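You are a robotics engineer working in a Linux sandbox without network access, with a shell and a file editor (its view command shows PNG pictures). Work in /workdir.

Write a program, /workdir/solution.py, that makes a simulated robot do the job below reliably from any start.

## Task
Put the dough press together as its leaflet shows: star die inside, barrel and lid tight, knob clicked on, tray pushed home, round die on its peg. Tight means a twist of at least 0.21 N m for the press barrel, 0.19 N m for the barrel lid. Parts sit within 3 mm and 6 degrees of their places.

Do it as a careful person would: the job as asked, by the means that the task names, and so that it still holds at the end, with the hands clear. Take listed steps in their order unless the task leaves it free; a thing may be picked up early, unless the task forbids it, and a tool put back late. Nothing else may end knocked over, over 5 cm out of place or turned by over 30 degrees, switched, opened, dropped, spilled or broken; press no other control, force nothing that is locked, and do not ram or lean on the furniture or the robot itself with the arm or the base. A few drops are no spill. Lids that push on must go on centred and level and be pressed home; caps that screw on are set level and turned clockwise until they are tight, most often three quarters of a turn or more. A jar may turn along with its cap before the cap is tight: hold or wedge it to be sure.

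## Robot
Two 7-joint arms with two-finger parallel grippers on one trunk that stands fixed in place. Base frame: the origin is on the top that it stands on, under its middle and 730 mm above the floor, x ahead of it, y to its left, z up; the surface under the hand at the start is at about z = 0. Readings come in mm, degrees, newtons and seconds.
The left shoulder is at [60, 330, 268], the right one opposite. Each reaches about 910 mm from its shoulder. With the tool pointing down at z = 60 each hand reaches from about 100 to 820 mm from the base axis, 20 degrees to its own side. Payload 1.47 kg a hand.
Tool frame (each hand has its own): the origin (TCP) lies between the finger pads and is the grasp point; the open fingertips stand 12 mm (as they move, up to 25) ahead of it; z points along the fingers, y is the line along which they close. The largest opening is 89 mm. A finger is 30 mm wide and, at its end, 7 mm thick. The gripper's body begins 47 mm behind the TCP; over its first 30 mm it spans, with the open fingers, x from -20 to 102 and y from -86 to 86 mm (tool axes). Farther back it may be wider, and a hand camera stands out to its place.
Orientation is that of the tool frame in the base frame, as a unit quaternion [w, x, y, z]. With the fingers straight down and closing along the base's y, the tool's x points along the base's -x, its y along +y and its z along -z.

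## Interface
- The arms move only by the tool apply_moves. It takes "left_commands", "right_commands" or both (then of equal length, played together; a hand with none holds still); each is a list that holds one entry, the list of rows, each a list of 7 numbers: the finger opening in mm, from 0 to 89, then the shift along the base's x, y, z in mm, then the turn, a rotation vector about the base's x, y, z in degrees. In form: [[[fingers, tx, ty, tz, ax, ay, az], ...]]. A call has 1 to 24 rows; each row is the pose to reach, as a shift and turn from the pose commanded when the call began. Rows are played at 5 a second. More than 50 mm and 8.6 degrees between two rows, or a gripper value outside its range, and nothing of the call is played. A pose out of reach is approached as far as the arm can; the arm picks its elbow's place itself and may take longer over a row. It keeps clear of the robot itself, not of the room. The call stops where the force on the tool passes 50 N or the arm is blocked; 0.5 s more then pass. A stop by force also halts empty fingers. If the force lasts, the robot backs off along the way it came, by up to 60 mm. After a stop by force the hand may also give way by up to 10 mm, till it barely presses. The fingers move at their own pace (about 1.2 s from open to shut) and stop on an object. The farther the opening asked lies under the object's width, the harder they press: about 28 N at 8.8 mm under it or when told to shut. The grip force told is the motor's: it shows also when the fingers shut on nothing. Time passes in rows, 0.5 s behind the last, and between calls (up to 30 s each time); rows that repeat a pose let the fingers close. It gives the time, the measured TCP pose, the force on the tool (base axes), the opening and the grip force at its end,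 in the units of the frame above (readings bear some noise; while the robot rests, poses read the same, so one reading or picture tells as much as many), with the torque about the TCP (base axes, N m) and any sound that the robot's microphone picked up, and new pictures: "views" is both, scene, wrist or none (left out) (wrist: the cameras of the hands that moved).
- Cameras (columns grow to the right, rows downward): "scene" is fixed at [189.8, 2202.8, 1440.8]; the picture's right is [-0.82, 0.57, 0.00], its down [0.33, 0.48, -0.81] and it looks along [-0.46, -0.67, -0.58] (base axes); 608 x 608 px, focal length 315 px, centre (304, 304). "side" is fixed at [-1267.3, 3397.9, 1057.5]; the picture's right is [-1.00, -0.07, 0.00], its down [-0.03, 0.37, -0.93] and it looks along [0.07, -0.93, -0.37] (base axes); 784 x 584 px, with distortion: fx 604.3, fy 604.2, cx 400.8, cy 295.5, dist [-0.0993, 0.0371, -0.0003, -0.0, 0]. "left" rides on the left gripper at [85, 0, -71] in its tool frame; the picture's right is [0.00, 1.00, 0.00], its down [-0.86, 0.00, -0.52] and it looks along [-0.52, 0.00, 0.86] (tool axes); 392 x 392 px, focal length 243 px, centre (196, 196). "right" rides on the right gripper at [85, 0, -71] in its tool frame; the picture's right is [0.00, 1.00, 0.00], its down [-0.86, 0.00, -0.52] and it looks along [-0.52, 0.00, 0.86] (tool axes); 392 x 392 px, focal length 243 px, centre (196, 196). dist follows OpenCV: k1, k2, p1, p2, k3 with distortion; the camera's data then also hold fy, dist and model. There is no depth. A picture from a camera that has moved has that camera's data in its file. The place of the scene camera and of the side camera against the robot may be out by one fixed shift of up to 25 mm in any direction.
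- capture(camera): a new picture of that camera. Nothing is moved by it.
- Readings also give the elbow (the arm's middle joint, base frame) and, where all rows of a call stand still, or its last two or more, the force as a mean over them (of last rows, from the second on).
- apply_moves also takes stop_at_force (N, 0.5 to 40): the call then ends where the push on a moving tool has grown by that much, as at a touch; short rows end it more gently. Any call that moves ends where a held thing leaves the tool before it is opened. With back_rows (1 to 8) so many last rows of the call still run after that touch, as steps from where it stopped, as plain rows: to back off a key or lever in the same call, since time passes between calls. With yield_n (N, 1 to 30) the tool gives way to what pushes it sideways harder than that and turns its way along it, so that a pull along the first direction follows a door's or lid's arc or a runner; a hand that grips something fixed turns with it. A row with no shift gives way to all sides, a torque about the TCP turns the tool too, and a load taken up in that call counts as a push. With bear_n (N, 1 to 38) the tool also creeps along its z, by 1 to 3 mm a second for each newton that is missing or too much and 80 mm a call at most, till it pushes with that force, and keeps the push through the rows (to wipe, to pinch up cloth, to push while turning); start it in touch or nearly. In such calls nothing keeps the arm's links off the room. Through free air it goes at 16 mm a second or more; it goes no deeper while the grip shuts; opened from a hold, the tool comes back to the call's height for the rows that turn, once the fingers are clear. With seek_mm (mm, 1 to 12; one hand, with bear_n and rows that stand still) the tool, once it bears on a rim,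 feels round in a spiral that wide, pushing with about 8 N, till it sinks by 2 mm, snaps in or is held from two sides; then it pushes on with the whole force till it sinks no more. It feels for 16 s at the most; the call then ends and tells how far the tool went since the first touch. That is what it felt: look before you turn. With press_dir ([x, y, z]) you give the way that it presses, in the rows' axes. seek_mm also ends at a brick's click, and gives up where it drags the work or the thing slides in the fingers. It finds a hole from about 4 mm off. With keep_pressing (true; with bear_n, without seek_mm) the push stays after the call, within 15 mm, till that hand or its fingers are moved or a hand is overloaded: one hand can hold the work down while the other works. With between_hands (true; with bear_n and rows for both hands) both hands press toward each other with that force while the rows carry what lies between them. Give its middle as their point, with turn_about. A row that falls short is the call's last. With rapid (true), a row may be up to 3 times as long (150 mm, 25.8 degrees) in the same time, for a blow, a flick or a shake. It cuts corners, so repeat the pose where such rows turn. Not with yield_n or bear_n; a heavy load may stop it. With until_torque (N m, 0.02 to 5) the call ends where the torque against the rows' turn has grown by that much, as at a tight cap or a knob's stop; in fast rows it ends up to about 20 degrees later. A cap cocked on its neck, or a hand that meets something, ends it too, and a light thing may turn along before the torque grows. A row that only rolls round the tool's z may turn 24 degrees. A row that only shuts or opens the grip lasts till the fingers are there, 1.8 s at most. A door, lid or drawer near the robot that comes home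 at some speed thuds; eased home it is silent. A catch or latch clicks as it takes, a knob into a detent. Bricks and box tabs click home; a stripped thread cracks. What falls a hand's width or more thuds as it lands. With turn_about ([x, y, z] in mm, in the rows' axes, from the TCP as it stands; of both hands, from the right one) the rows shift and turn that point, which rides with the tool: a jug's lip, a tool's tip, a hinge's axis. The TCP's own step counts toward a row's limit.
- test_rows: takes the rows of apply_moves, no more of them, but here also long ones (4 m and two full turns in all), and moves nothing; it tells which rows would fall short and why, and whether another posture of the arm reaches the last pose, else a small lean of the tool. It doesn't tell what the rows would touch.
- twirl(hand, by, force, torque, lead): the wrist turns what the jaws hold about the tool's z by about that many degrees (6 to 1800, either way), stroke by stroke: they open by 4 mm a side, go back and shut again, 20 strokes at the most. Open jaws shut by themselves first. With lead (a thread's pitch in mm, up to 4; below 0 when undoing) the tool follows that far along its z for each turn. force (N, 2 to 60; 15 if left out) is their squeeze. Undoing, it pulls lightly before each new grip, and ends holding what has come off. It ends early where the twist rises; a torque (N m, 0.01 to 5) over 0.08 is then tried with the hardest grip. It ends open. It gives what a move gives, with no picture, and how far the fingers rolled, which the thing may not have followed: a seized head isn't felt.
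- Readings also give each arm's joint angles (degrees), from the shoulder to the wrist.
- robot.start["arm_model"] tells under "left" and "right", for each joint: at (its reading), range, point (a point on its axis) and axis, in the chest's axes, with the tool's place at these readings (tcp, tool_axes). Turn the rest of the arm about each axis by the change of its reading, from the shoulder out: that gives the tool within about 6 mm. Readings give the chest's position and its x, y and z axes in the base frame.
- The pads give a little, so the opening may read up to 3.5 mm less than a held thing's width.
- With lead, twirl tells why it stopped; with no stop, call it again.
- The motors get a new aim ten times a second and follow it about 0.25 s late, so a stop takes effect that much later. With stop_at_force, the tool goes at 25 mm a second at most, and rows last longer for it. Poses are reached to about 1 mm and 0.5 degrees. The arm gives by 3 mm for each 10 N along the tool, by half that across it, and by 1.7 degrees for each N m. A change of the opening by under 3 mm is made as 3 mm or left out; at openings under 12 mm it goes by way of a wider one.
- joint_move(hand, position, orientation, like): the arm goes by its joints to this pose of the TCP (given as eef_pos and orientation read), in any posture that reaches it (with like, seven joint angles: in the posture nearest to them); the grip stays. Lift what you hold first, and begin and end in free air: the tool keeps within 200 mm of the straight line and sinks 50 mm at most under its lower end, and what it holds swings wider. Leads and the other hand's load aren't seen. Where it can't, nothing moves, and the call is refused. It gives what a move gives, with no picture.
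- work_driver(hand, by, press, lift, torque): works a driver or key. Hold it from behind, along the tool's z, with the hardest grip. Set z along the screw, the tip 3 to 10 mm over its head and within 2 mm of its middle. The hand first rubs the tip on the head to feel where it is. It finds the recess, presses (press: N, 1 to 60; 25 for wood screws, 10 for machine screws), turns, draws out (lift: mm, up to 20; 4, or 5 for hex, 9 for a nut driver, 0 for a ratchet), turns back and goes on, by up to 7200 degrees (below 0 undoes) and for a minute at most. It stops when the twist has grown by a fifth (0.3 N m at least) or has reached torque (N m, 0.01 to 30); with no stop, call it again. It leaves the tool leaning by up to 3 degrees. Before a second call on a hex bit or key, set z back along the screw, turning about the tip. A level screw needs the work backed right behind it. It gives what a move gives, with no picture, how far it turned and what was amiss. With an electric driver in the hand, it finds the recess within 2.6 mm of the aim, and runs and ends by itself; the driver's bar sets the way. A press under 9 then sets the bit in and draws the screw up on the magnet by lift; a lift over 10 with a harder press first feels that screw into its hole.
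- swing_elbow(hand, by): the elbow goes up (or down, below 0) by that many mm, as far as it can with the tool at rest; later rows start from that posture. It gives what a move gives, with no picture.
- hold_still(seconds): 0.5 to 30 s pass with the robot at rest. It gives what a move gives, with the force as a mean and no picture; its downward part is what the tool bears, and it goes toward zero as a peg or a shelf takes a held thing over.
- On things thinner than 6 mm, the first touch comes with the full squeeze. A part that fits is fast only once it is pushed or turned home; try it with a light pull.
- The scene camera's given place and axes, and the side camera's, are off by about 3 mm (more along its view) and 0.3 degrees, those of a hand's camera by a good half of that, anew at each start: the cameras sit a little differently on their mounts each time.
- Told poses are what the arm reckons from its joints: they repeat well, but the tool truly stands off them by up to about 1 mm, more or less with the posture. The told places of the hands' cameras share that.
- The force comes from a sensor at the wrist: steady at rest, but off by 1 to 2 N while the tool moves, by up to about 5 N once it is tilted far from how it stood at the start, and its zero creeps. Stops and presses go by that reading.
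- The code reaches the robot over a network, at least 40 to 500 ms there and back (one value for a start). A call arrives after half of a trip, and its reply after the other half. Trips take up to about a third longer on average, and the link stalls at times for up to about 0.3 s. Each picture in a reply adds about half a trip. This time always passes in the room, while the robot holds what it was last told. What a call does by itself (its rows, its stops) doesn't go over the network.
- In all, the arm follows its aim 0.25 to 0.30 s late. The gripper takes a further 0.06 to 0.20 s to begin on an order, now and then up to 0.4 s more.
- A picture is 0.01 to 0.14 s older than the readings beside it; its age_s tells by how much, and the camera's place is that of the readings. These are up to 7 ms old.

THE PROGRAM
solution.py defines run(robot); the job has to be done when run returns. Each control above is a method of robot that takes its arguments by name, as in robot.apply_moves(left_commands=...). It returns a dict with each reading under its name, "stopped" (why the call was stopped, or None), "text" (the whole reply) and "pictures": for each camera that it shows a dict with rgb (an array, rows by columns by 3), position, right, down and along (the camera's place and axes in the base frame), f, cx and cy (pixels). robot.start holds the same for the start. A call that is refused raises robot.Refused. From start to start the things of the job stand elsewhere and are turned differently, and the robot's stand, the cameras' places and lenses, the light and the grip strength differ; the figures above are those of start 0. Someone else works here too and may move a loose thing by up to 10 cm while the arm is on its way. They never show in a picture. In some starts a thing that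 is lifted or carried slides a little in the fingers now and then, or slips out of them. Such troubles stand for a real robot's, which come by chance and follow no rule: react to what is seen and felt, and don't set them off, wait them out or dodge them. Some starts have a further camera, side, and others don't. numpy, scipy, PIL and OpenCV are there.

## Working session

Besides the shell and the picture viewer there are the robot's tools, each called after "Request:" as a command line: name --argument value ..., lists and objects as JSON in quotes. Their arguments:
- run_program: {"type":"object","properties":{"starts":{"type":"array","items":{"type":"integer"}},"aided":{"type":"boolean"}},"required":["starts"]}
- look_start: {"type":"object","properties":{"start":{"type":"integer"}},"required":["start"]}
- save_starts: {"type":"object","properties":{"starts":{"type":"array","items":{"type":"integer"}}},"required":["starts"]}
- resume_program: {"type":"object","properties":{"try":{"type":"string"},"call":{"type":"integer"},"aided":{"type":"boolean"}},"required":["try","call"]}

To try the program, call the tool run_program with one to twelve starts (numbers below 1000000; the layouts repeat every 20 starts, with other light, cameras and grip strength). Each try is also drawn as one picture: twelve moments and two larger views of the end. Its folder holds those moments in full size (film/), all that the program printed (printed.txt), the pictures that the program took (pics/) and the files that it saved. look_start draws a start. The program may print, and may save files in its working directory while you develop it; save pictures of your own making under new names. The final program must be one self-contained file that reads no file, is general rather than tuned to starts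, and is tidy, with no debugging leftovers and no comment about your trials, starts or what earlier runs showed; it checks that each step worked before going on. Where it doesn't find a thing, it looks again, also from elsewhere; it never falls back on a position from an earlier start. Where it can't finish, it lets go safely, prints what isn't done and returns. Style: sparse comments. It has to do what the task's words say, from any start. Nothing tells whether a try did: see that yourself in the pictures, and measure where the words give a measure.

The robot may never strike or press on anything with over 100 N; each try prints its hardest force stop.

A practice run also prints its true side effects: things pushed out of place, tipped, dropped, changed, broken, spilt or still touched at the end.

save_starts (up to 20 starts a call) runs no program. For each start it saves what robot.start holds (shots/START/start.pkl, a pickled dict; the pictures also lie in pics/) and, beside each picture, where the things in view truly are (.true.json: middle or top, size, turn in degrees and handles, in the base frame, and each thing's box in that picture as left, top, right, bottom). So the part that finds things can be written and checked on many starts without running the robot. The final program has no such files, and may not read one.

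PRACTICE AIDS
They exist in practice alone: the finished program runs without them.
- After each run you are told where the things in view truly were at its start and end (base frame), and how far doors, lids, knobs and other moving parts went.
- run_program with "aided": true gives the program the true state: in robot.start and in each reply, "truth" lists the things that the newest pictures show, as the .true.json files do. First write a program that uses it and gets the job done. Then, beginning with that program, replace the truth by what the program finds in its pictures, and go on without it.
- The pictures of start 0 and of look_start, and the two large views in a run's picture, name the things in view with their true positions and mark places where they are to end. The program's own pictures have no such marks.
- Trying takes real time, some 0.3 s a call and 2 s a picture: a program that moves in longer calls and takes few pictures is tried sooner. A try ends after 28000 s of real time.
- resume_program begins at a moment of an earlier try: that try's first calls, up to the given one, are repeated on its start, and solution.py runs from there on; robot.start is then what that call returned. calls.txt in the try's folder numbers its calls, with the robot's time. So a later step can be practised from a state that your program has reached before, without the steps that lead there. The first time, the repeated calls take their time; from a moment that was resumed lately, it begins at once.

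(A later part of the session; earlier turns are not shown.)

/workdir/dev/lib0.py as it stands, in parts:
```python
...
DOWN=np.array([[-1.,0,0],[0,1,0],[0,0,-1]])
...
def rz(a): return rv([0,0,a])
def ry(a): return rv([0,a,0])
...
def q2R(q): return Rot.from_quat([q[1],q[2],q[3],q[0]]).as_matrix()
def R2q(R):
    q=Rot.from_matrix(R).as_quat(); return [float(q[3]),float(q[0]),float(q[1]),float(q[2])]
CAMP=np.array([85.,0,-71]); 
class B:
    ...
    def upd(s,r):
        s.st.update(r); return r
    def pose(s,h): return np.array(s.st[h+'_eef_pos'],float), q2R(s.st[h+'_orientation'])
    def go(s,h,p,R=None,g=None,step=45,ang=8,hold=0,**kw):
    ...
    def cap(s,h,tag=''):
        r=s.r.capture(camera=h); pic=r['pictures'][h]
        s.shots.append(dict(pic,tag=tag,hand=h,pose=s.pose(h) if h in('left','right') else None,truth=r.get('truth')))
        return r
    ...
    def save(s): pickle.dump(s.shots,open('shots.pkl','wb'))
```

View /workdir/v/a.png

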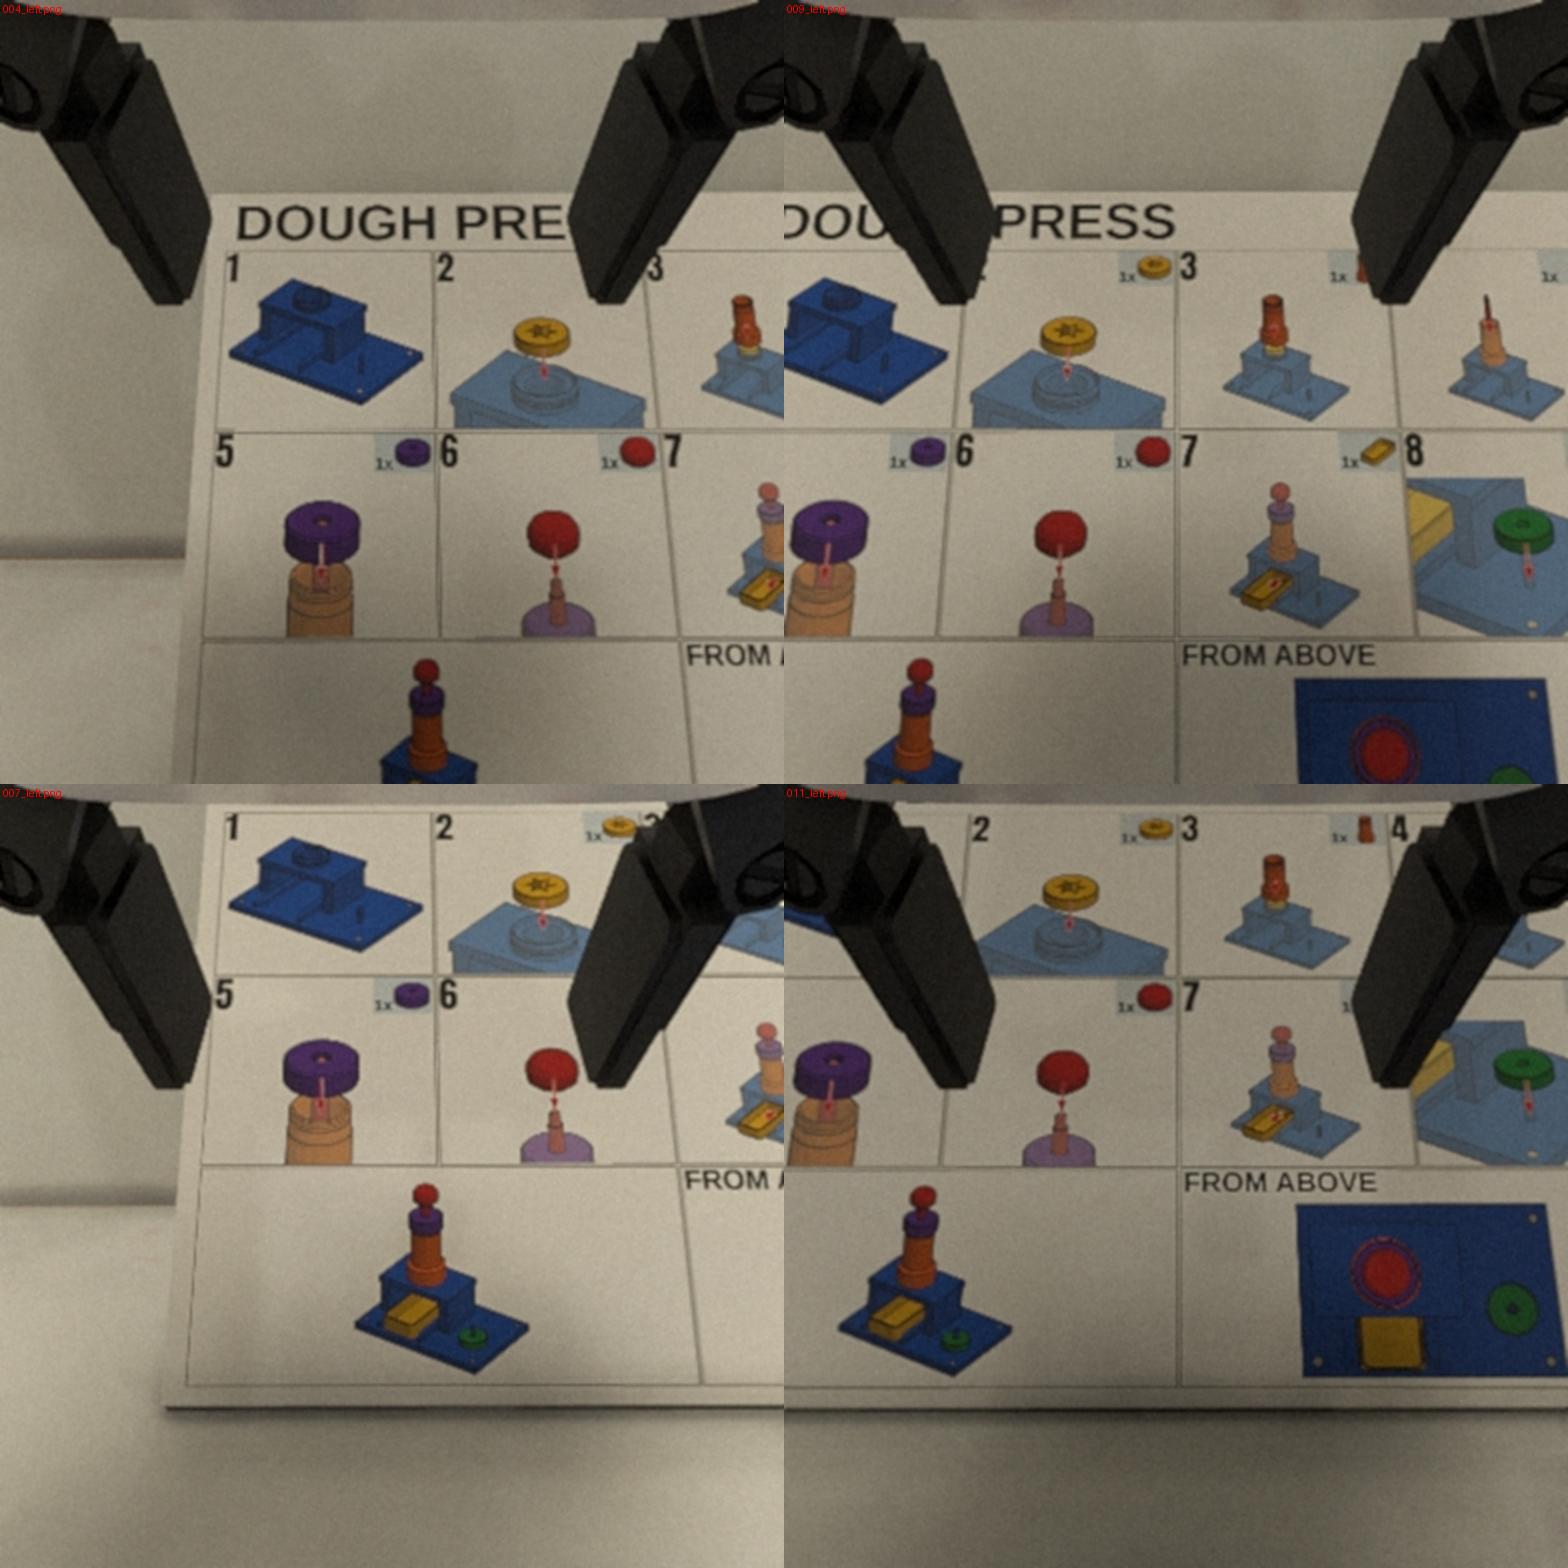

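View /workdir/v/b.png

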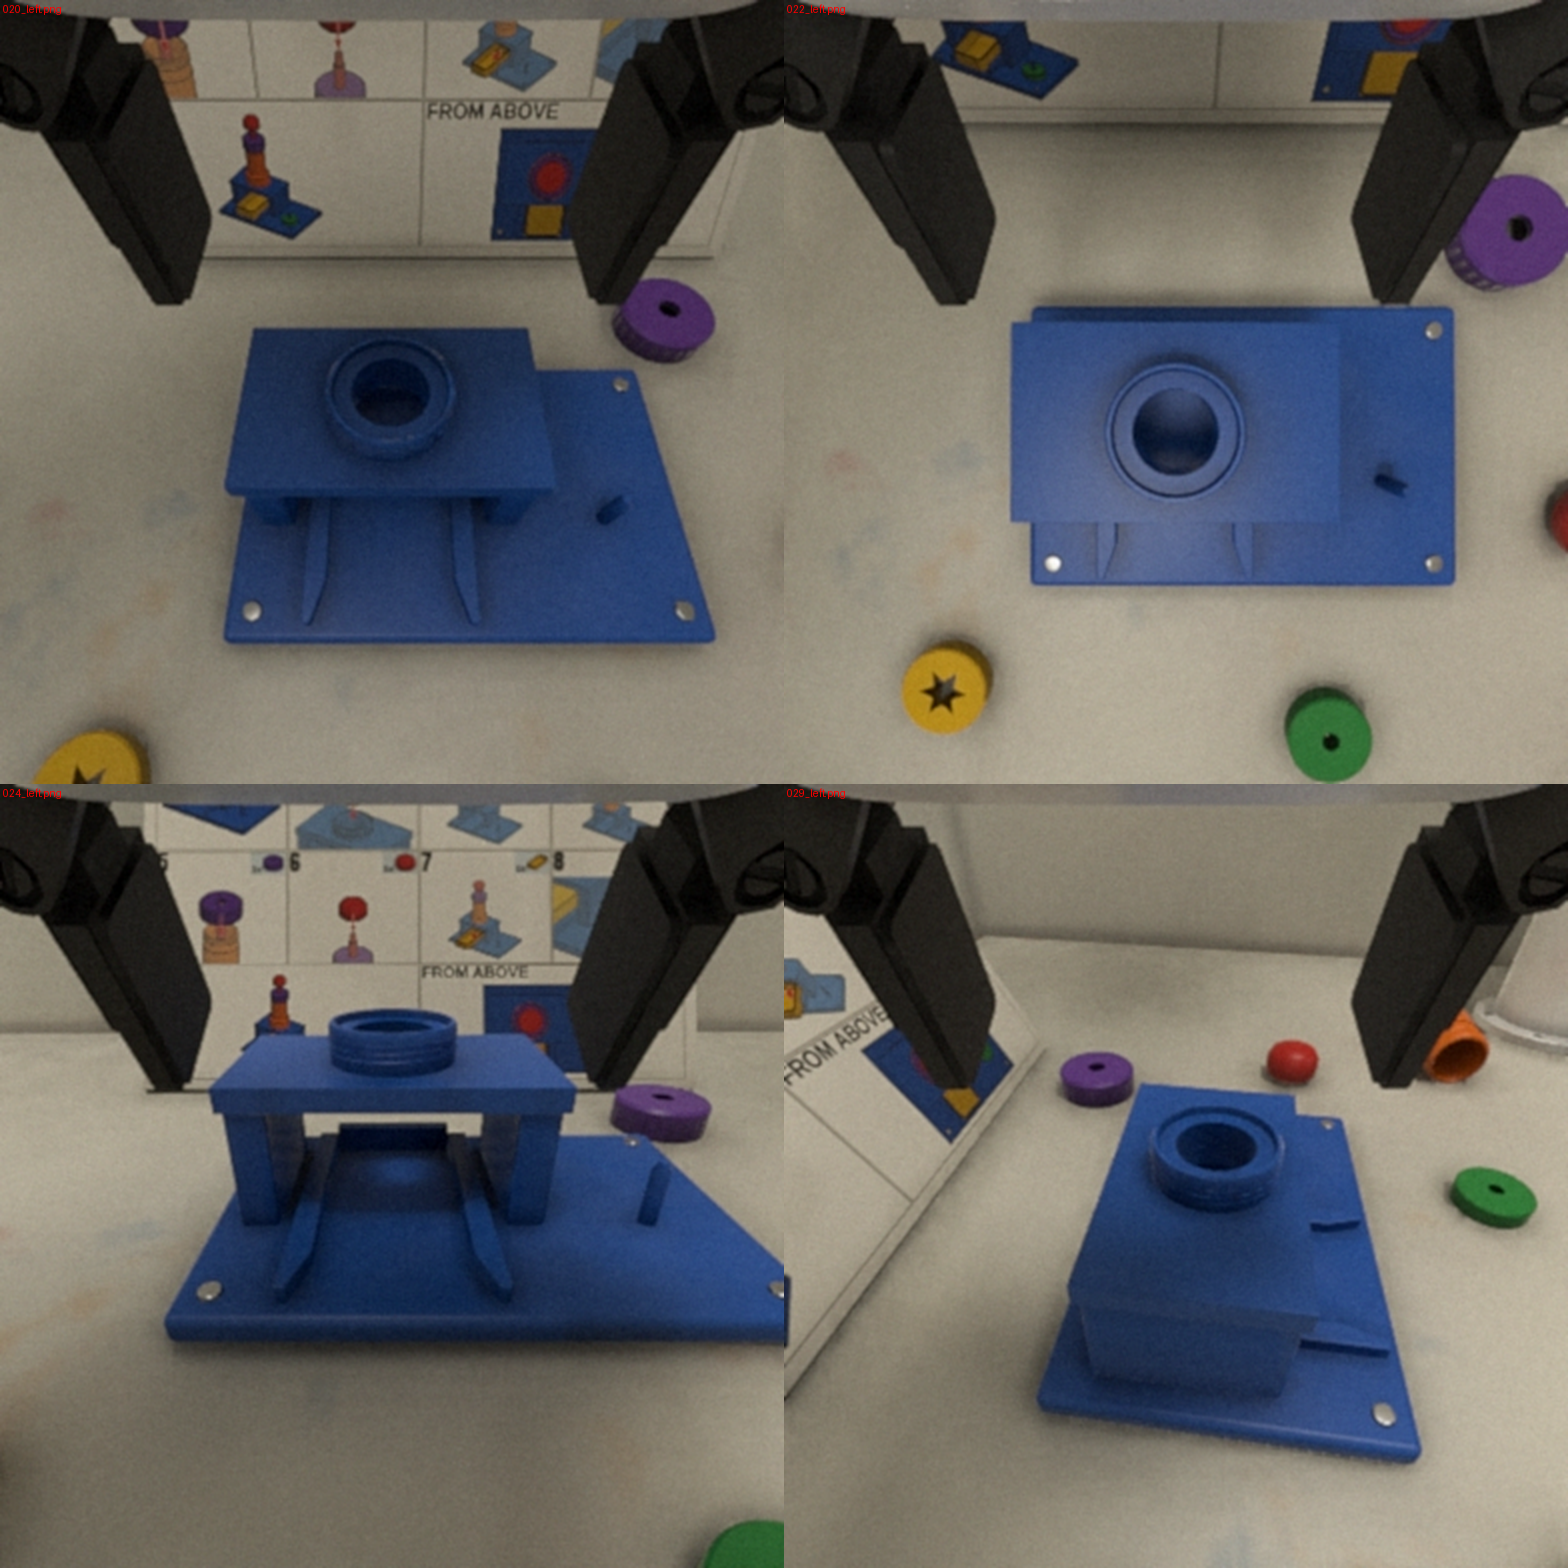

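```bash
cd /workdir; cat > dev/geo.py <<'EOF'
import numpy as np, json
from PIL import Image
def load(f):
    c=json.load(open(f+'.json')); c['rgb']=np.array(Image.open(f+'.png').convert('RGB'))
    for k in('position','right','down','along'): c[k]=np.array(c[k],float)
    return c
def ray(c,u,v):
    d=c['along']+(u-c['cx'])/c['f']*c['right']+(v-c['cy'])/c['f']*c['down']; return d/np.linalg.norm(d)
def proj(c,P):
    d=np.asarray(P,float)-c['position']; z=d@c['along']
    return np.stack([c['cx']+c['f']*(d@c['right'])/z,c['cy']+c['f']*(d@c['down'])/z],-1)
def tri(obs):
    A=np.zeros((3,3));b=np.zeros(3)
    for c,u,v in obs:
        d=ray(c,u,v);M=np.eye(3)-np.outer(d,d);A+=M;b+=M@c['position']
    p=np.linalg.solve(A,b); return p,[np.round(proj(c,p)-[u,v],1).tolist() for c,u,v in obs]
def onz(c,u,v,z):
    d=ray(c,u,v); return c['position']+d*(z-c['position'][2])/d[2]
EOF
cat > dev/t1.py <<'EOF'
import sys; sys.path.insert(0,'dev')
from geo import *
C={k:load(f'runs/003_start1/pics/0{k}_left') for k in (20,22,24,29)}
def o(k,X,Y): return C[k],392-X/2,392-Y/2
pts={'sFL':[o(20,252,611),o(22,269,564),o(24,209,506),o(29,600,629)],
'sFR':[o(20,684,610),o(22,650,563),o(24,778,505),o(29,544,341)],
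'sBR':[o(20,621,385),o(22,650,330),o(24,632,358)],
'dBL':[o(20,254,328),o(22,228,322),o(24,261,251)],
'dBR':[o(20,528,328),o(22,556,322),o(24,523,251),o(29,356,300)],
'dFL':[o(20,226,487),o(22,227,521),o(24,213,305),o(29,533,535)],
'dFR':[o(20,554,487),o(22,556,521),o(24,574,305),o(29,511,310)],
'pegtop':[o(20,619,502),o(22,617,490),o(24,661,381)],
'pegfoot':[o(20,604,517),o(22,596,478),o(24,648,436)],
'railL':[o(20,307,623),o(22,316,576),o(24,281,508)],
'railR':[o(20,476,623),o(22,466,576),o(24,507,508)],
}
for k,v in pts.items():
    p,e=tri(v); print(k,p.round(1),e)
for n,X,Y in [('FL',247,582),('FR',671,582),('BR',669,308),('BL',248,308)]:
    print(n,onz(*o(22,X,Y),10).round(1))
# walls
for n,X,Y in [('corner',195,153),('e',570,172)]: print(n,onz(*o(29,X,Y),0).round(1))
print(onz(*o(24,50,249),0))
EOF
python3 dev/t1.py
```

```text
sFL [299.2  92.2  15.2] [[-0.5, 0.4], [-0.7, -0.4], [-1.6, 1.8], [-1.7, -3.2]]
sFR [300.2 -99.   14.1] [[-0.0, 0.9], [-1.1, -0.2], [0.1, 1.2], [-0.8, -1.4]]
sBR [417.3 -99.6  12.8] [[0.2, -0.1], [-0.8, -0.0], [0.5, -0.1]]
dBL [411.8  94.4  72.6] [[0.4, 0.2], [0.1, -0.2], [-0.4, -0.2]]
dBR [412.6 -31.7  72.7] [[0.2, 1.1], [-0.7, 0.6], [-0.3, 0.5], [-1.2, -1.5]]
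dFL [335.8  93.6  72.4] [[-0.1, 0.5], [-1.1, 0.1], [0.3, 0.8], [-0.8, -1.4]]
dFR [336.  -31.5  73.1] [[-1.1, 1.1], [-0.6, -0.4], [-0.5, 2.3], [-0.6, -2.7]]
pegtop [340.9 -70.9  38.6] [[-0.9, 0.3], [-0.9, -0.7], [2.1, -0.6]]
pegfoot [341.9 -73.2  12.4] [[0.3, 0.3], [-1.6, -0.6], [1.7, -0.4]]
railL [294.2  68.1  17.1] [[0.6, 0.4], [-0.9, -0.2], [0.6, -0.2]]
railR [294.3  -5.6  16.9] [[0.1, 0.4], [-0.3, -0.3], [0.4, -0.3]]
FL [288.6 105.3  10. ]
FR [ 289.3 -110.7   10. ]
BR [ 429.1 -110.    10. ]
BL [428.6 105.5  10. ]
corner [ 752.1 -537.7    0. ]
e [ 217.7 -550.5    0. ]
[740.72751873 426.20726007   0.        ]
```

```bash
cd /workdir; cat > dev/kin0.py <<'EOF'
class Kin:
    def __init__(s,start,h):
        m=start['arm_model'][h]; C=np.array(start['chest axes'],float); o=np.array(start['chest position'],float)
        s.at=np.array(m['at'],float); s.lo,s.hi=np.array(m['range'],float).T
        s.pt=np.array(m['point'],float)@C+o; s.ax=np.array(m['axis'],float)@C
        s.ax/=np.linalg.norm(s.ax,axis=1)[:,None]
        s.tcp=np.array(m['tcp'],float)@C+o; s.R0=Rot.from_matrix((np.array(m['tool_axes'],float)@C).T).as_matrix()
        s.K=np.array([[[0,-a[2],a[1]],[a[2],0,-a[0]],[-a[1],a[0],0]] for a in s.ax]); s.K2=s.K@s.K
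    def links(s,q):
        d=np.radians(np.atleast_2d(q)-s.at); n=len(d)
        R=np.broadcast_to(np.eye(3),(n,3,3)); t=np.zeros((n,3)); Rs=[];ts=[]
        for j in range(7):
            E=np.eye(3)+np.sin(d[:,j])[:,None,None]*s.K[j]+(1-np.cos(d[:,j]))[:,None,None]*s.K2[j]
            t=t+np.einsum('nij,nj->ni',R,s.pt[j]-E@s.pt[j]); R=R@E; Rs.append(R);ts.append(t)
        return np.stack(Rs,1),np.stack(ts,1)
    def fk(s,q):
        R,t=s.links(q); return R[:,6]@s.tcp+t[:,6],R[:,6]@s.R0
    def ik(s,p,Rt,q,iters=40,lock=None):
        q=np.array(np.atleast_2d(q),float)
        for it in range(iters):
            R,t=s.links(q); P=R[:,6]@s.tcp+t[:,6]; Q=R[:,6]@s.R0
            e=np.concatenate([(p-P)/300,Rot.from_matrix(Rt@Q.transpose(0,2,1)).as_rotvec()],1)
            A=np.einsum('njab,jb->nja',R,s.ax); O=np.einsum('njab,jb->nja',R,s.pt)+t
            J=np.concatenate([np.cross(A,P[:,None]-O)/300,A],2)
            if lock is not None: J[:,lock]=0
            dq=np.einsum('nja,na->nj',J,np.linalg.solve(J.transpose(0,2,1)@J+1e-3*np.eye(6),e[...,None])[...,0])
            dq/=np.maximum(1,np.abs(dq).max(1)/0.4)[:,None]
            q=np.clip(q+np.degrees(dq),s.lo+2,s.hi-2)
        return q,np.linalg.norm(e,axis=1)<2e-3
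def jm(b,h,p,R,j3=0):
    k=Kin(b.r.start,h); q0=np.array(b.st[h+'_joint angles'])
    S=np.array([[a,-10,j3,115,0,75,c] for a in(-60,0,50) for c in(-140,-50,50,140)],float)
    q,ok=k.ik(np.array(p,float),R,S,lock=2)
    cost=np.abs(q-q0).sum(1)*0.3+np.abs(q[:,4])+1e4*~ok
    q=q[np.argmin(cost)]
    try:
        r=b.upd(b.r.joint_move(hand=h,position=[float(x) for x in p],orientation=R2q(R),like=[float(x) for x in q]))
        print('jm',h,np.round(p),ok.any(),q.round(),'->',r[h+'_joint angles'],(b.pose(h)[0]-p).round(1),r['stopped'],r['clock'])
        return r
    except b.r.Refused as e: print('jm refused',h,p,q.round(),e)
def jlook(b,h,target,dist,R,tag='',j3=0):
    a=R@np.array([-0.515,0,0.857]); p=np.array(target)-a*dist-R@CAMP
    jm(b,h,p,R,j3); b.upd(b.r.hold_still(seconds=0.5)); b.cap(h,tag); b.shots[-1]['st']={k:v for k,v in b.st.items() if k not in('pictures',)}
EOF
cat > dev/e2.py <<'EOF'
def snap(b,h,tag):
    b.upd(b.r.hold_still(seconds=0.5)); b.cap(h,tag); b.shots[-1]['st']={k:v for k,v in b.st.items() if k not in('pictures',)}
def run(robot):
    b=B(robot)
    jm(b,'left',[330,330,300],DOWN)
    # right gripper seen from the left hand
    for yaw in (0,90,180):
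        jm(b,'right',[330,-150,200],rz(yaw)@DOWN)
        jlook(b,'left',[330,-150,280],330,rz(-90)@ry(-45)@DOWN,f'grip{yaw}')
        if yaw!=180:
          for g in (60,40,10,89):
            b.go('right',b.pose('right')[0],g=g,hold=6); snap(b,'left',f'grip{yaw}_{g}'); snap(b,'right',f'own{g}')
    jm(b,'right',[350,-330,200],DOWN)
    jlook(b,'left',[200,-330,400],600,rz(-100)@ry(-60)@DOWN,'arm')
    jm(b,'left',[350,330,200],DOWN)
    jlook(b,'right',[200,330,400],600,rz(100)@ry(-60)@DOWN,'arm')
    # fingertip reach
    jm(b,'right',[420,-330,100],DOWN)
    for g in (89,70,56,43,25,12,0):
        b.go('right',[420,-330,35],DOWN,g=g,hold=6)
        r=b.go('right',[420,-330,5],DOWN,step=2,stop_at_force=4)
        r=b.upd(robot.hold_still(seconds=1)); print('TOUCH',g,r['right_eef_pos'],r['right_force'],r['right_grip_width'])
    print(r['text'])
    b.go('right',[420,-330,200],DOWN,g=89)
    for t,hh in (([218,-258,27],'right'),([368,-413,15],'right'),([313,-283,6],'right')):
        jlook(b,hh,t,150,DOWN,'part'); jlook(b,hh,t,170,ry(31)@DOWN,'part')
    jlook(b,'right',[368,-413,15],150,ry(-25)@DOWN,'part')
    jm(b,'right',[350,-330,300],DOWN)
    for t,hh in (([334,78,6],'left'),([356,174,13],'left'),([182,-82,10],'left')):
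        jlook(b,hh,t,160,ry(15)@DOWN,'part')
    jlook(b,'left',[592,159,70],200,ry(-35)@DOWN,'part')
    b.save()
EOF
cat dev/lib0.py dev/kin0.py dev/e2.py > solution.py
```

```text
(no output)
```

Request:
run_program --starts '[0]'

```text
start 0: the program ran to its end; ended at 212 s after 118 calls; force stops 1, the hardest at 50 N; side effects: none; picture: runs/004_start0/film.png
truly, at the start (base frame, mm): star die middle [334.0, 78.0, 6.0], turned -93.0 degrees; plunger middle [592.0, 159.0, 63.0], turned -108.0 degrees; catch tray middle [356.0, 174.0, 13.0], turned 66.0 degrees; round die middle [313.0, -283.0, 6.0], turned 31.0 degrees; press barrel middle [218.0, -258.0, 27.0], turned -98.0 degrees; barrel lid middle [182.0, -82.0, 10.0], turned 133.0 degrees; palm knob middle [368.0, -413.0, 15.0], turned -84.0 degrees; dough press leaflet middle [591.0, -113.0, 133.0], turned -90.0 degrees; caddy handle middle [460.0, 430.0, 67.0], turned -90.0 degrees; dye pot middle [360.0, 420.0, 29.0], turned -90.0 degrees
truly, at the end (base frame, mm): star die middle [334.0, 78.0, 6.0], turned -93.0 degrees; plunger middle [592.0, 159.0, 63.0], turned -108.0 degrees; catch tray middle [356.0, 174.0, 13.0], turned 66.0 degrees; round die middle [313.0, -283.0, 6.0], turned 31.0 degrees; press barrel middle [218.0, -258.0, 27.0], turned -98.0 degrees; barrel lid middle [182.0, -82.0, 10.0], turned 133.0 degrees; palm knob middle [368.0, -413.0, 15.0], turned -84.0 degrees; dough press leaflet middle [591.0, -113.0, 133.0], turned -90.0 degrees
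s: [420.2, -329.7, 24.3]
right_orientation: [0.0, 0.002, 1.0, 0.0]
right_force: [0.2, 0.2, 1.0]
right_mean force: [0.25, 0.14, 1.02]
right_moment: [-0.05, 0.03, 0.0]
right_grip_width: 0.0
right_finger_force: 21.2
right_joint angles: [-104.3, -18.3, 109.9, 149.7, 37.4, 29.1, 153.0]
right_elbow: [134.9, -236.1, 541.0]
chest position: [-0.2, 0.2, 268.1]
chest axes: [[1.0, 0.0, 0.0], [0.0, 1.0, 0.0], [0.0, 0.0, 1.0]]
go right [ 420. -330.  200.] err [-0.6 -0.8 -0.1] [-0.1 -0.3  0.3] None F [-0.1, 0.1, 0.6] M [-0.04, -0.02, -0.01] w 89.0 0.2 q [-61.7, -35.9, 54.7, 139.9, 31.6, 66.0, 152.9] t 145.9
jm refused right [ 225.75 -258.     84.55] [ 24. -57.   0. 179.  -1.  54. 173.] it found no way there; nothing moved
jm right [ 254. -258.   92.] True [  13.  -11.    0.  154.    7.   68. -171.] -> [12.9, -11.6, 0.4, 153.8, 7.3, 68.2, -171.4] [ 0.  -0.2 -0.3] None 155.2
jm right [ 376. -413.   73.] True [-15. -10.   0. 157.  -0.  33. 165.] -> [-16.3, -10.2, 1.6, 157.4, 0.6, 32.8, 165.0] [-0.4 -0.2 -0.1] None 164.3
jm right [ 404. -413.   80.] True [-10.  16.   0. 123.  -6.  72. 173.] -> [-9.1, 15.2, -1.3, 123.3, -5.1, 71.7, 172.6] [ 0.4 -0.1  0.5] None 167.8
jm right [ 321. -283.   64.] True [  10.  -21.    0.  169.   -0.   32. -170.] -> [11.8, -21.6, -1.8, 169.6, -1.3, 31.9, -168.8] [-0.1  0.2  0.2] None 177.1
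jm right [ 349. -283.   71.] False [   7.    7.    0.  137.    4.   67. -173.] -> [6.0, 7.1, 0.7, 136.6, 3.7, 67.1, -175.8] [-0.3 -0.1 -0.1] None 180.5
jm right [ 351. -413.   70.] True [ -3. -19.   0. 174.  72.   1. 105.] -> [-4.0, -19.4, 0.8, 174.0, 72.8, 1.6, 104.4] [-0.6  0.1 -0.5] None 188.5
jm right [ 350 -330  300] False [ -0. -37.   0. 138.   0.  80. 173.] -> [-9.6, -38.0, 7.2, 138.0, 4.4, 79.8, 175.3] [ 0.1 -0.1 -0.2] None 192.7
jm left [354.  78.  69.] True [  36.    8.    0.  134.   12.   50. -152.] -> [33.3, 8.3, 3.2, 134.3, 10.8, 49.9, -151.2] [ 0.4 -0.2  0.4] None 200.0
jm left [376. 174.  76.] True [  23.    3.    0.  140.    7.   52. -162.] -> [25.6, 2.7, -2.4, 139.8, 7.5, 51.3, -162.0] [0.3 0.4 0.1] None 203.0
jm left [202. -82.  73.] True [  66.   12.    0.  129.   19.   46. -128.] -> [66.1, 12.0, -0.6, 129.5, 19.0, 46.3, -128.5] [0.6 0.5 0.1] None 207.4
jm left [520. 159. 142.] True [ 17.   0.   0. 142. -68.  11. -98.] -> [56.1, 9.6, -1.2, 131.9, 1.2, 38.9, -123.1] [-202.8 -196.7  -61. ] stopped (left hand): the force on the tool passed its limit at 50 N (the readings are from after the stop); the commanded pose is now the measured one 210.8
```

```bash
cd /workdir; grep -E "^(jm|TOUCH)" runs/004_start0/printed.txt | cut -c1-220 | head -22; grep "^go" runs/004_start0/printed.txt | sed -n 9,14p | cut -c1-400; cat > dev/shots.py <<'EOF'
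import pickle,sys
from PIL import Image, ImageDraw
def sheet(S,out,cols=4,scale=1.0,rot=180):
    ims=[]
    for k,s in S:
        i=Image.fromarray(s['rgb']).rotate(rot); i=i.resize((int(i.width*scale),int(i.height*scale)),Image.LANCZOS)
        ImageDraw.Draw(i).text((3,12),f"{k} {s.get('hand','')} {s.get('tag','')}",fill=(255,0,0)); ims.append(i)
    w=max(i.width for i in ims);h=max(i.height for i in ims)
    m=Image.new('RGB',(w*cols,h*((len(ims)+cols-1)//cols)))
    for k,i in enumerate(ims): m.paste(i,((k%cols)*w,(k//cols)*h))
    m.save(out)
if __name__=='__main__':
    S=pickle.load(open(sys.argv[1]+'/shots.pkl','rb'))
    if len(sys.argv)==2: print([(k,s['tag']) for k,s in enumerate(S)])
    else: sheet([(int(k),S[int(k)]) for k in sys.argv[5:]],sys.argv[2],int(sys.argv[3]),float(sys.argv[4]))
EOF
python3 dev/shots.py runs/004_start0; python3 dev/shots.py runs/004_start0 v/a.png 4 1 0 1 3 7 9 10 12 16 18 19 20 4
```

```text
jm left [330 330 300] False [   0.  -42.    0.  140.   -0.   81. -173.] -> [9.6, -42.4, -7.0, 140.5, -4.6, 81.5, -175.1] [ 0.   0.6 -0.1] None 1.6
jm right [ 330 -150  200] True [  34.  -27.    0.  147.   -0.   60. -146.] -> [34.9, -26.9, -1.2, 147.3, -0.6, 59.5, -145.9] [ 0.7  0.  -0.5] None 8.5
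jm left [330.  60. 370.] True [ 24. -38.   0. 140.  46.  64.  99.] -> [22.9, -37.5, 1.0, 139.5, 46.2, 65.0, 98.4] [ 0.  -0.5 -0.3] None 14.8
jm right [ 330 -150  200] True [ 34. -27.   0. 147.  -0.  60. 124.] -> [33.3, -27.0, 0.3, 147.3, 0.1, 59.7, 123.7] [ 0.1 -0.3  0. ] None 47.2
jm left [330.  60. 370.] True [ 24. -38.   0. 140.  46.  64.  99.] -> [22.9, -37.5, 0.9, 139.6, 46.2, 65.0, 98.3] [ 0.  -0.4 -0.4] None 48.3
jm right [ 330 -150  200] True [ 34. -27.   0. 147.  -0.  60.  34.] -> [32.7, -26.9, 0.9, 147.4, 0.6, 59.7, 33.2] [ 0.   0.  -0.6] None 77.4
jm left [330.  60. 370.] True [ 24. -38.   0. 140.  46.  64.  99.] -> [22.9, -37.5, 0.9, 139.6, 46.2, 65.0, 98.3] [ 0.  -0.4 -0.3] None 78.4
jm right [ 350 -330  200] False [ -0. -35.   0. 153.   0.  62. 173.] -> [-9.1, -35.2, 8.3, 152.6, 5.3, 62.6, 175.1] [ 0.1 -0.3  0.1] None 83.8
jm left [286. 158. 428.] True [-12. -41.   0. 136.  57. 106.  74.] -> [-11.4, -41.6, -0.5, 136.7, 56.5, 105.7, 74.5] [ 0.2 -0.3 -0.3] None 85.6
jm left [350 330 200] False [  0. -35.   0. 153.   0.  62. 173.] -> [-9.1, -35.3, 8.3, 152.6, 5.3, 62.6, 175.1] [0.  0.4 0.3] None 90.2
jm right [ 286. -158.  428.] True [-12. -41.   0. 136.  57. 106.  74.] -> [-11.1, -41.5, -0.8, 136.6, 56.3, 105.7, 74.1] [ 0.4 -0.7  0.3] None 93.3
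jm right [ 420 -330  100] False [ -0.  -8.   0. 150.   0.  39. 173.] -> [-25.9, -9.3, 26.3, 149.6, 6.6, 38.9, 175.0] [ 0.1 -0.6 -0.3] None 97.9
TOUCH 89 [420.2, -329.7, 12.6] [0.6, -0.1, 1.5] 88.3
TOUCH 70 [420.1, -330.3, 18.6] [0.2, 0.0, 1.2] 70.4
TOUCH 56 [419.7, -329.2, 21.7] [0.0, 0.1, 1.0] 56.0
TOUCH 43 [419.6, -330.3, 24.0] [-0.1, 0.1, 1.0] 43.2
TOUCH 25 [420.5, -330.2, 25.2] [0.1, 0.1, 1.3] 25.3
TOUCH 12 [420.6, -329.7, 25.2] [-0.1, 0.1, 1.1] 12.2
TOUCH 0 [420.2, -329.7, 24.3] [0.2, 0.2, 1.0] 0.0
jm refused right [ 225.75 -258.     84.55] [ 24. -57.   0. 179.  -1.  54. 173.] it found no way there; nothing moved
jm right [ 254. -258.   92.] True [  13.  -11.    0.  154.    7.   68. -171.] -> [12.9, -11.6, 0.4, 153.8, 7.3, 68.2, -171.4] [ 0.  -0.2 -0.3] None 155.2
jm right [ 376. -413.   73.] True [-15. -10.   0. 157.  -0.  33. 165.] -> [-16.3, -10.2, 1.6, 157.4, 0.6, 32.8, 165.0] [-0.4 -0.2 -0.1] None 164.3
go right [ 420. -330.   35.] err [-0.2  0.5  0.1] [ 0.1 -0.1  0. ] None F [0.3, 0.1, 0.6] M [-0.03, 0.04, 0.0] w 88.3 0.1 q [-106.6, -9.3, 109.8, 151.3, 19.8, 26.8, 165.6] t 100.8
go right [ 420. -330.    5.] err [0.4 0.3 7.6] [ 0.  -0.1  0. ] stopped in row 14 (right hand): the force on the tool changed by as much as was asked; the commanded pose now lies on the row's line, as far along as the tool got F [0.4, 0.2, 1.2] M [0.01, 0.02, -0.02] w 88.3 0.4 q [-115.5, -16.3, 121.2, 150.0, 34.4, 25.2, 155.0] t 104.5
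go right [ 420. -330.   35.] err [-0.4 -0.5 -0.4] [0.  0.  0.1] None F [0.1, -0.1, 0.5] M [0.01, 0.01, -0.01] w 70.4 0.1 q [-104.2, -11.5, 107.8, 150.9, 24.1, 27.6, 162.2] t 108.4
go right [ 420. -330.    5.] err [ 0.3 -0.4 13.6] [0.  0.  0.1] stopped in row 10 (right hand): the force on the tool changed by as much as was asked; the commanded pose now lies on the row's line, as far along as the tool got F [0.2, 0.2, 1.4] M [0.0, -0.01, -0.01] w 70.4 0.0 q [-112.5, -15.4, 117.6, 150.2, 32.3, 26.2, 156.3] t 111.2
go right [ 420. -330.   35.] err [-0.1  0.   0. ] [0.  0.  0.1] None F [0.1, 0.1, 0.5] M [-0.02, 0.01, -0.01] w 56.0 0.0 q [-101.2, -13.7, 105.4, 150.5, 28.4, 28.8, 159.2] t 115.2
go right [ 420. -330.    5.] err [-0.2  0.8 16.7] [0.  0.  0.1] stopped in row 9 (right hand): the force on the tool changed by as much as was asked; the commanded pose now lies on the row's line, as far along as the tool got F [0.2, 0.2, 0.9] M [-0.03, 0.01, -0.01] w 56.0 0.1 q [-108.3, -16.3, 113.7, 150.1, 33.9, 27.4, 155.3] t 117.8
[(0, 'grip0'), (1, 'grip0_60'), (2, 'own60'), (3, 'grip0_40'), (4, 'own40'), (5, 'grip0_10'), (6, 'own10'), (7, 'grip0_89'), (8, 'own89'), (9, 'grip90'), (10, 'grip90_60'), (11, 'own60'), (12, 'grip90_40'), (13, 'own40'), (14, 'grip90_10'), (15, 'own10'), (16, 'grip90_89'), (17, 'own89'), (18, 'grip180'), (19, 'arm'), (20, 'arm'), (21, 'part'), (22, 'part'), (23, 'part'), (24, 'part'), (25, 'part'), (26, 'part'), (27, 'part'), (28, 'part'), (29, 'part'), (30, 'part'), (31, 'part')]
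```

View /workdir/v/a.png

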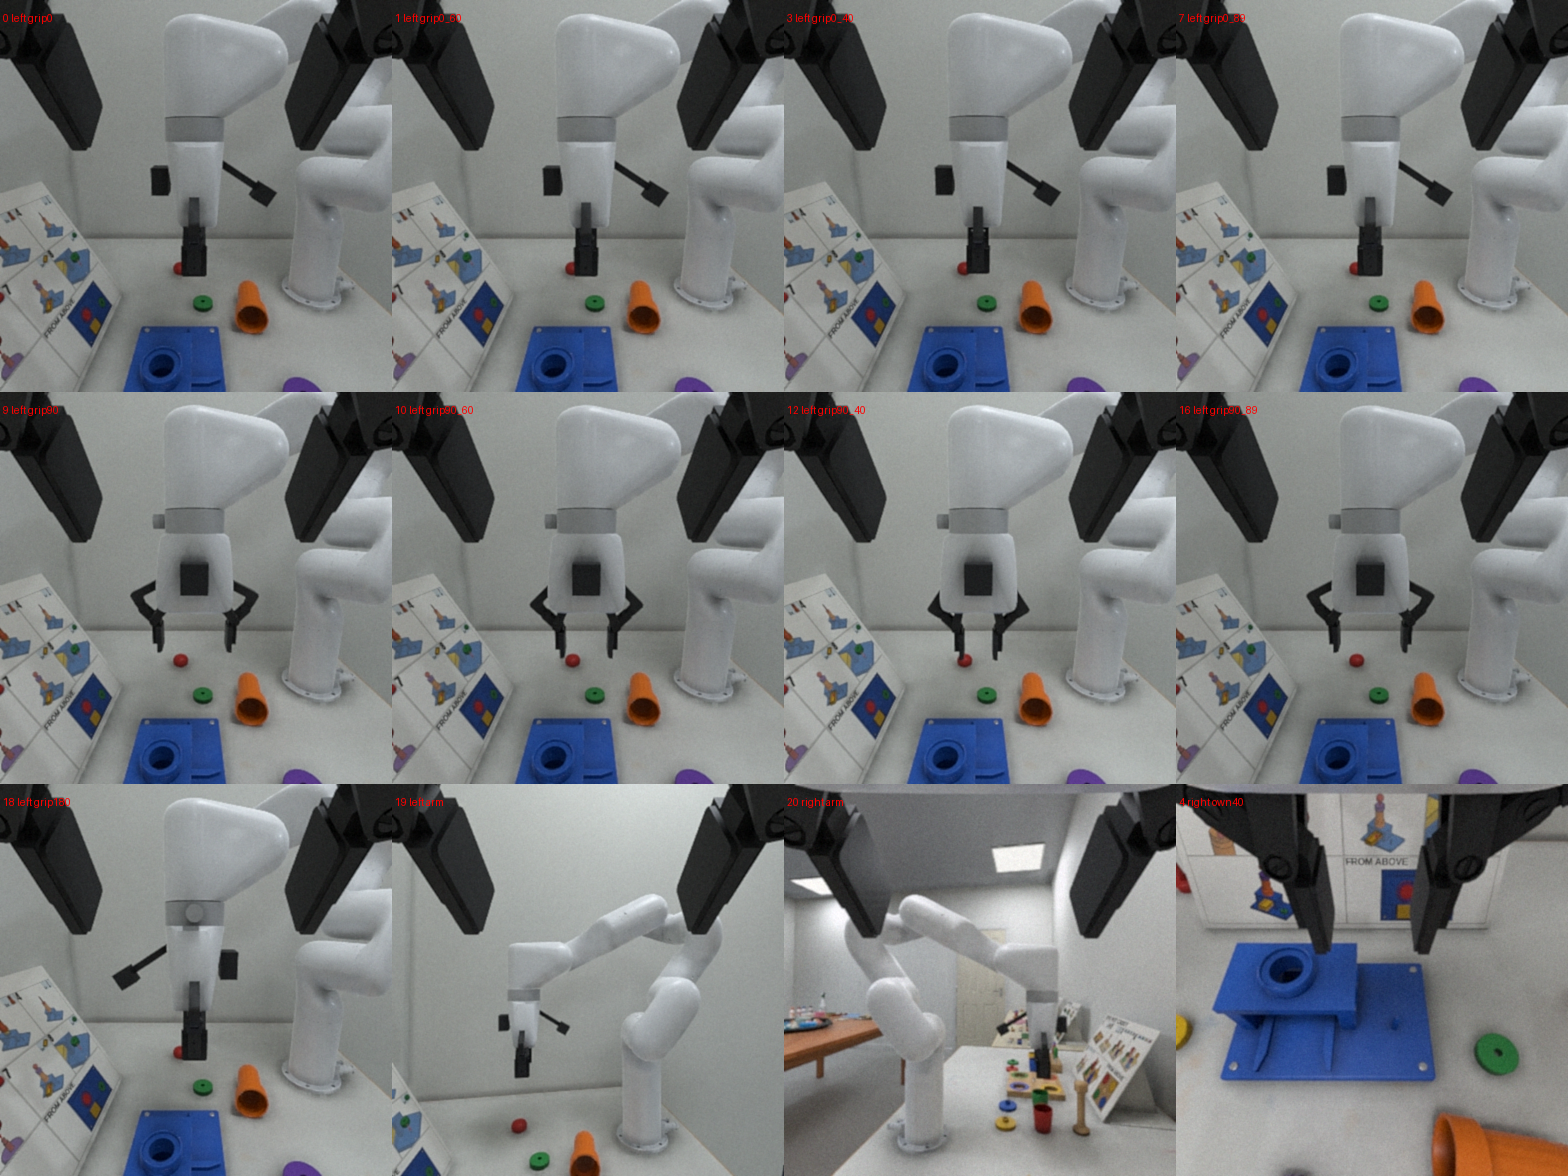

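```bash
cd /workdir; cat > dev/t2.py <<'EOF'
import sys,pickle,cv2; sys.path.insert(0,'dev')
from geo import *
exec(open('dev/lib0.py').read())
S=pickle.load(open('runs/004_start0/shots.pkl','rb'))
tiles=[]
for k,axis in ((0,0),(9,1),(12,1)):
    c=S[k]; p=np.array(c['st']['right_eef_pos']); R=q2R(c['st']['right_orientation'])
    # rectify on the tool plane, 2 px/mm
    a,z=np.meshgrid(np.arange(-130,130,0.5),np.arange(-330,40,0.5))
    P=p+a[...,None]*R[:,axis]+z[...,None]*R[:,2]
    uv=(proj(c,P)-0.5).astype(np.float32)
    im=cv2.remap(c['rgb'],uv[...,0],uv[...,1],cv2.INTER_CUBIC)
    for t in range(-120,130,20):
        cv2.line(im,((t+130)*2,0),((t+130)*2,740),(255,0,0) if t==0 else (255,200,0),1); cv2.putText(im,str(t),((t+130)*2-12,735),0,0.3,(255,0,0))
    for t in range(-320,40,20):
        cv2.line(im,(0,(t+330)*2),(520,(t+330)*2),(255,0,0) if t==0 else (255,200,0),1); cv2.putText(im,str(t),(0,(t+330)*2),0,0.35,(255,0,0))
    tiles.append(im)
Image.fromarray(np.hstack(tiles)).save('v/a.png')
EOF
python3 dev/t2.py;  python3 dev/shots.py runs/004_start0 v/b.png 4 1 22 23 24 25 27 28 29 30
```

```text
(no output)
```

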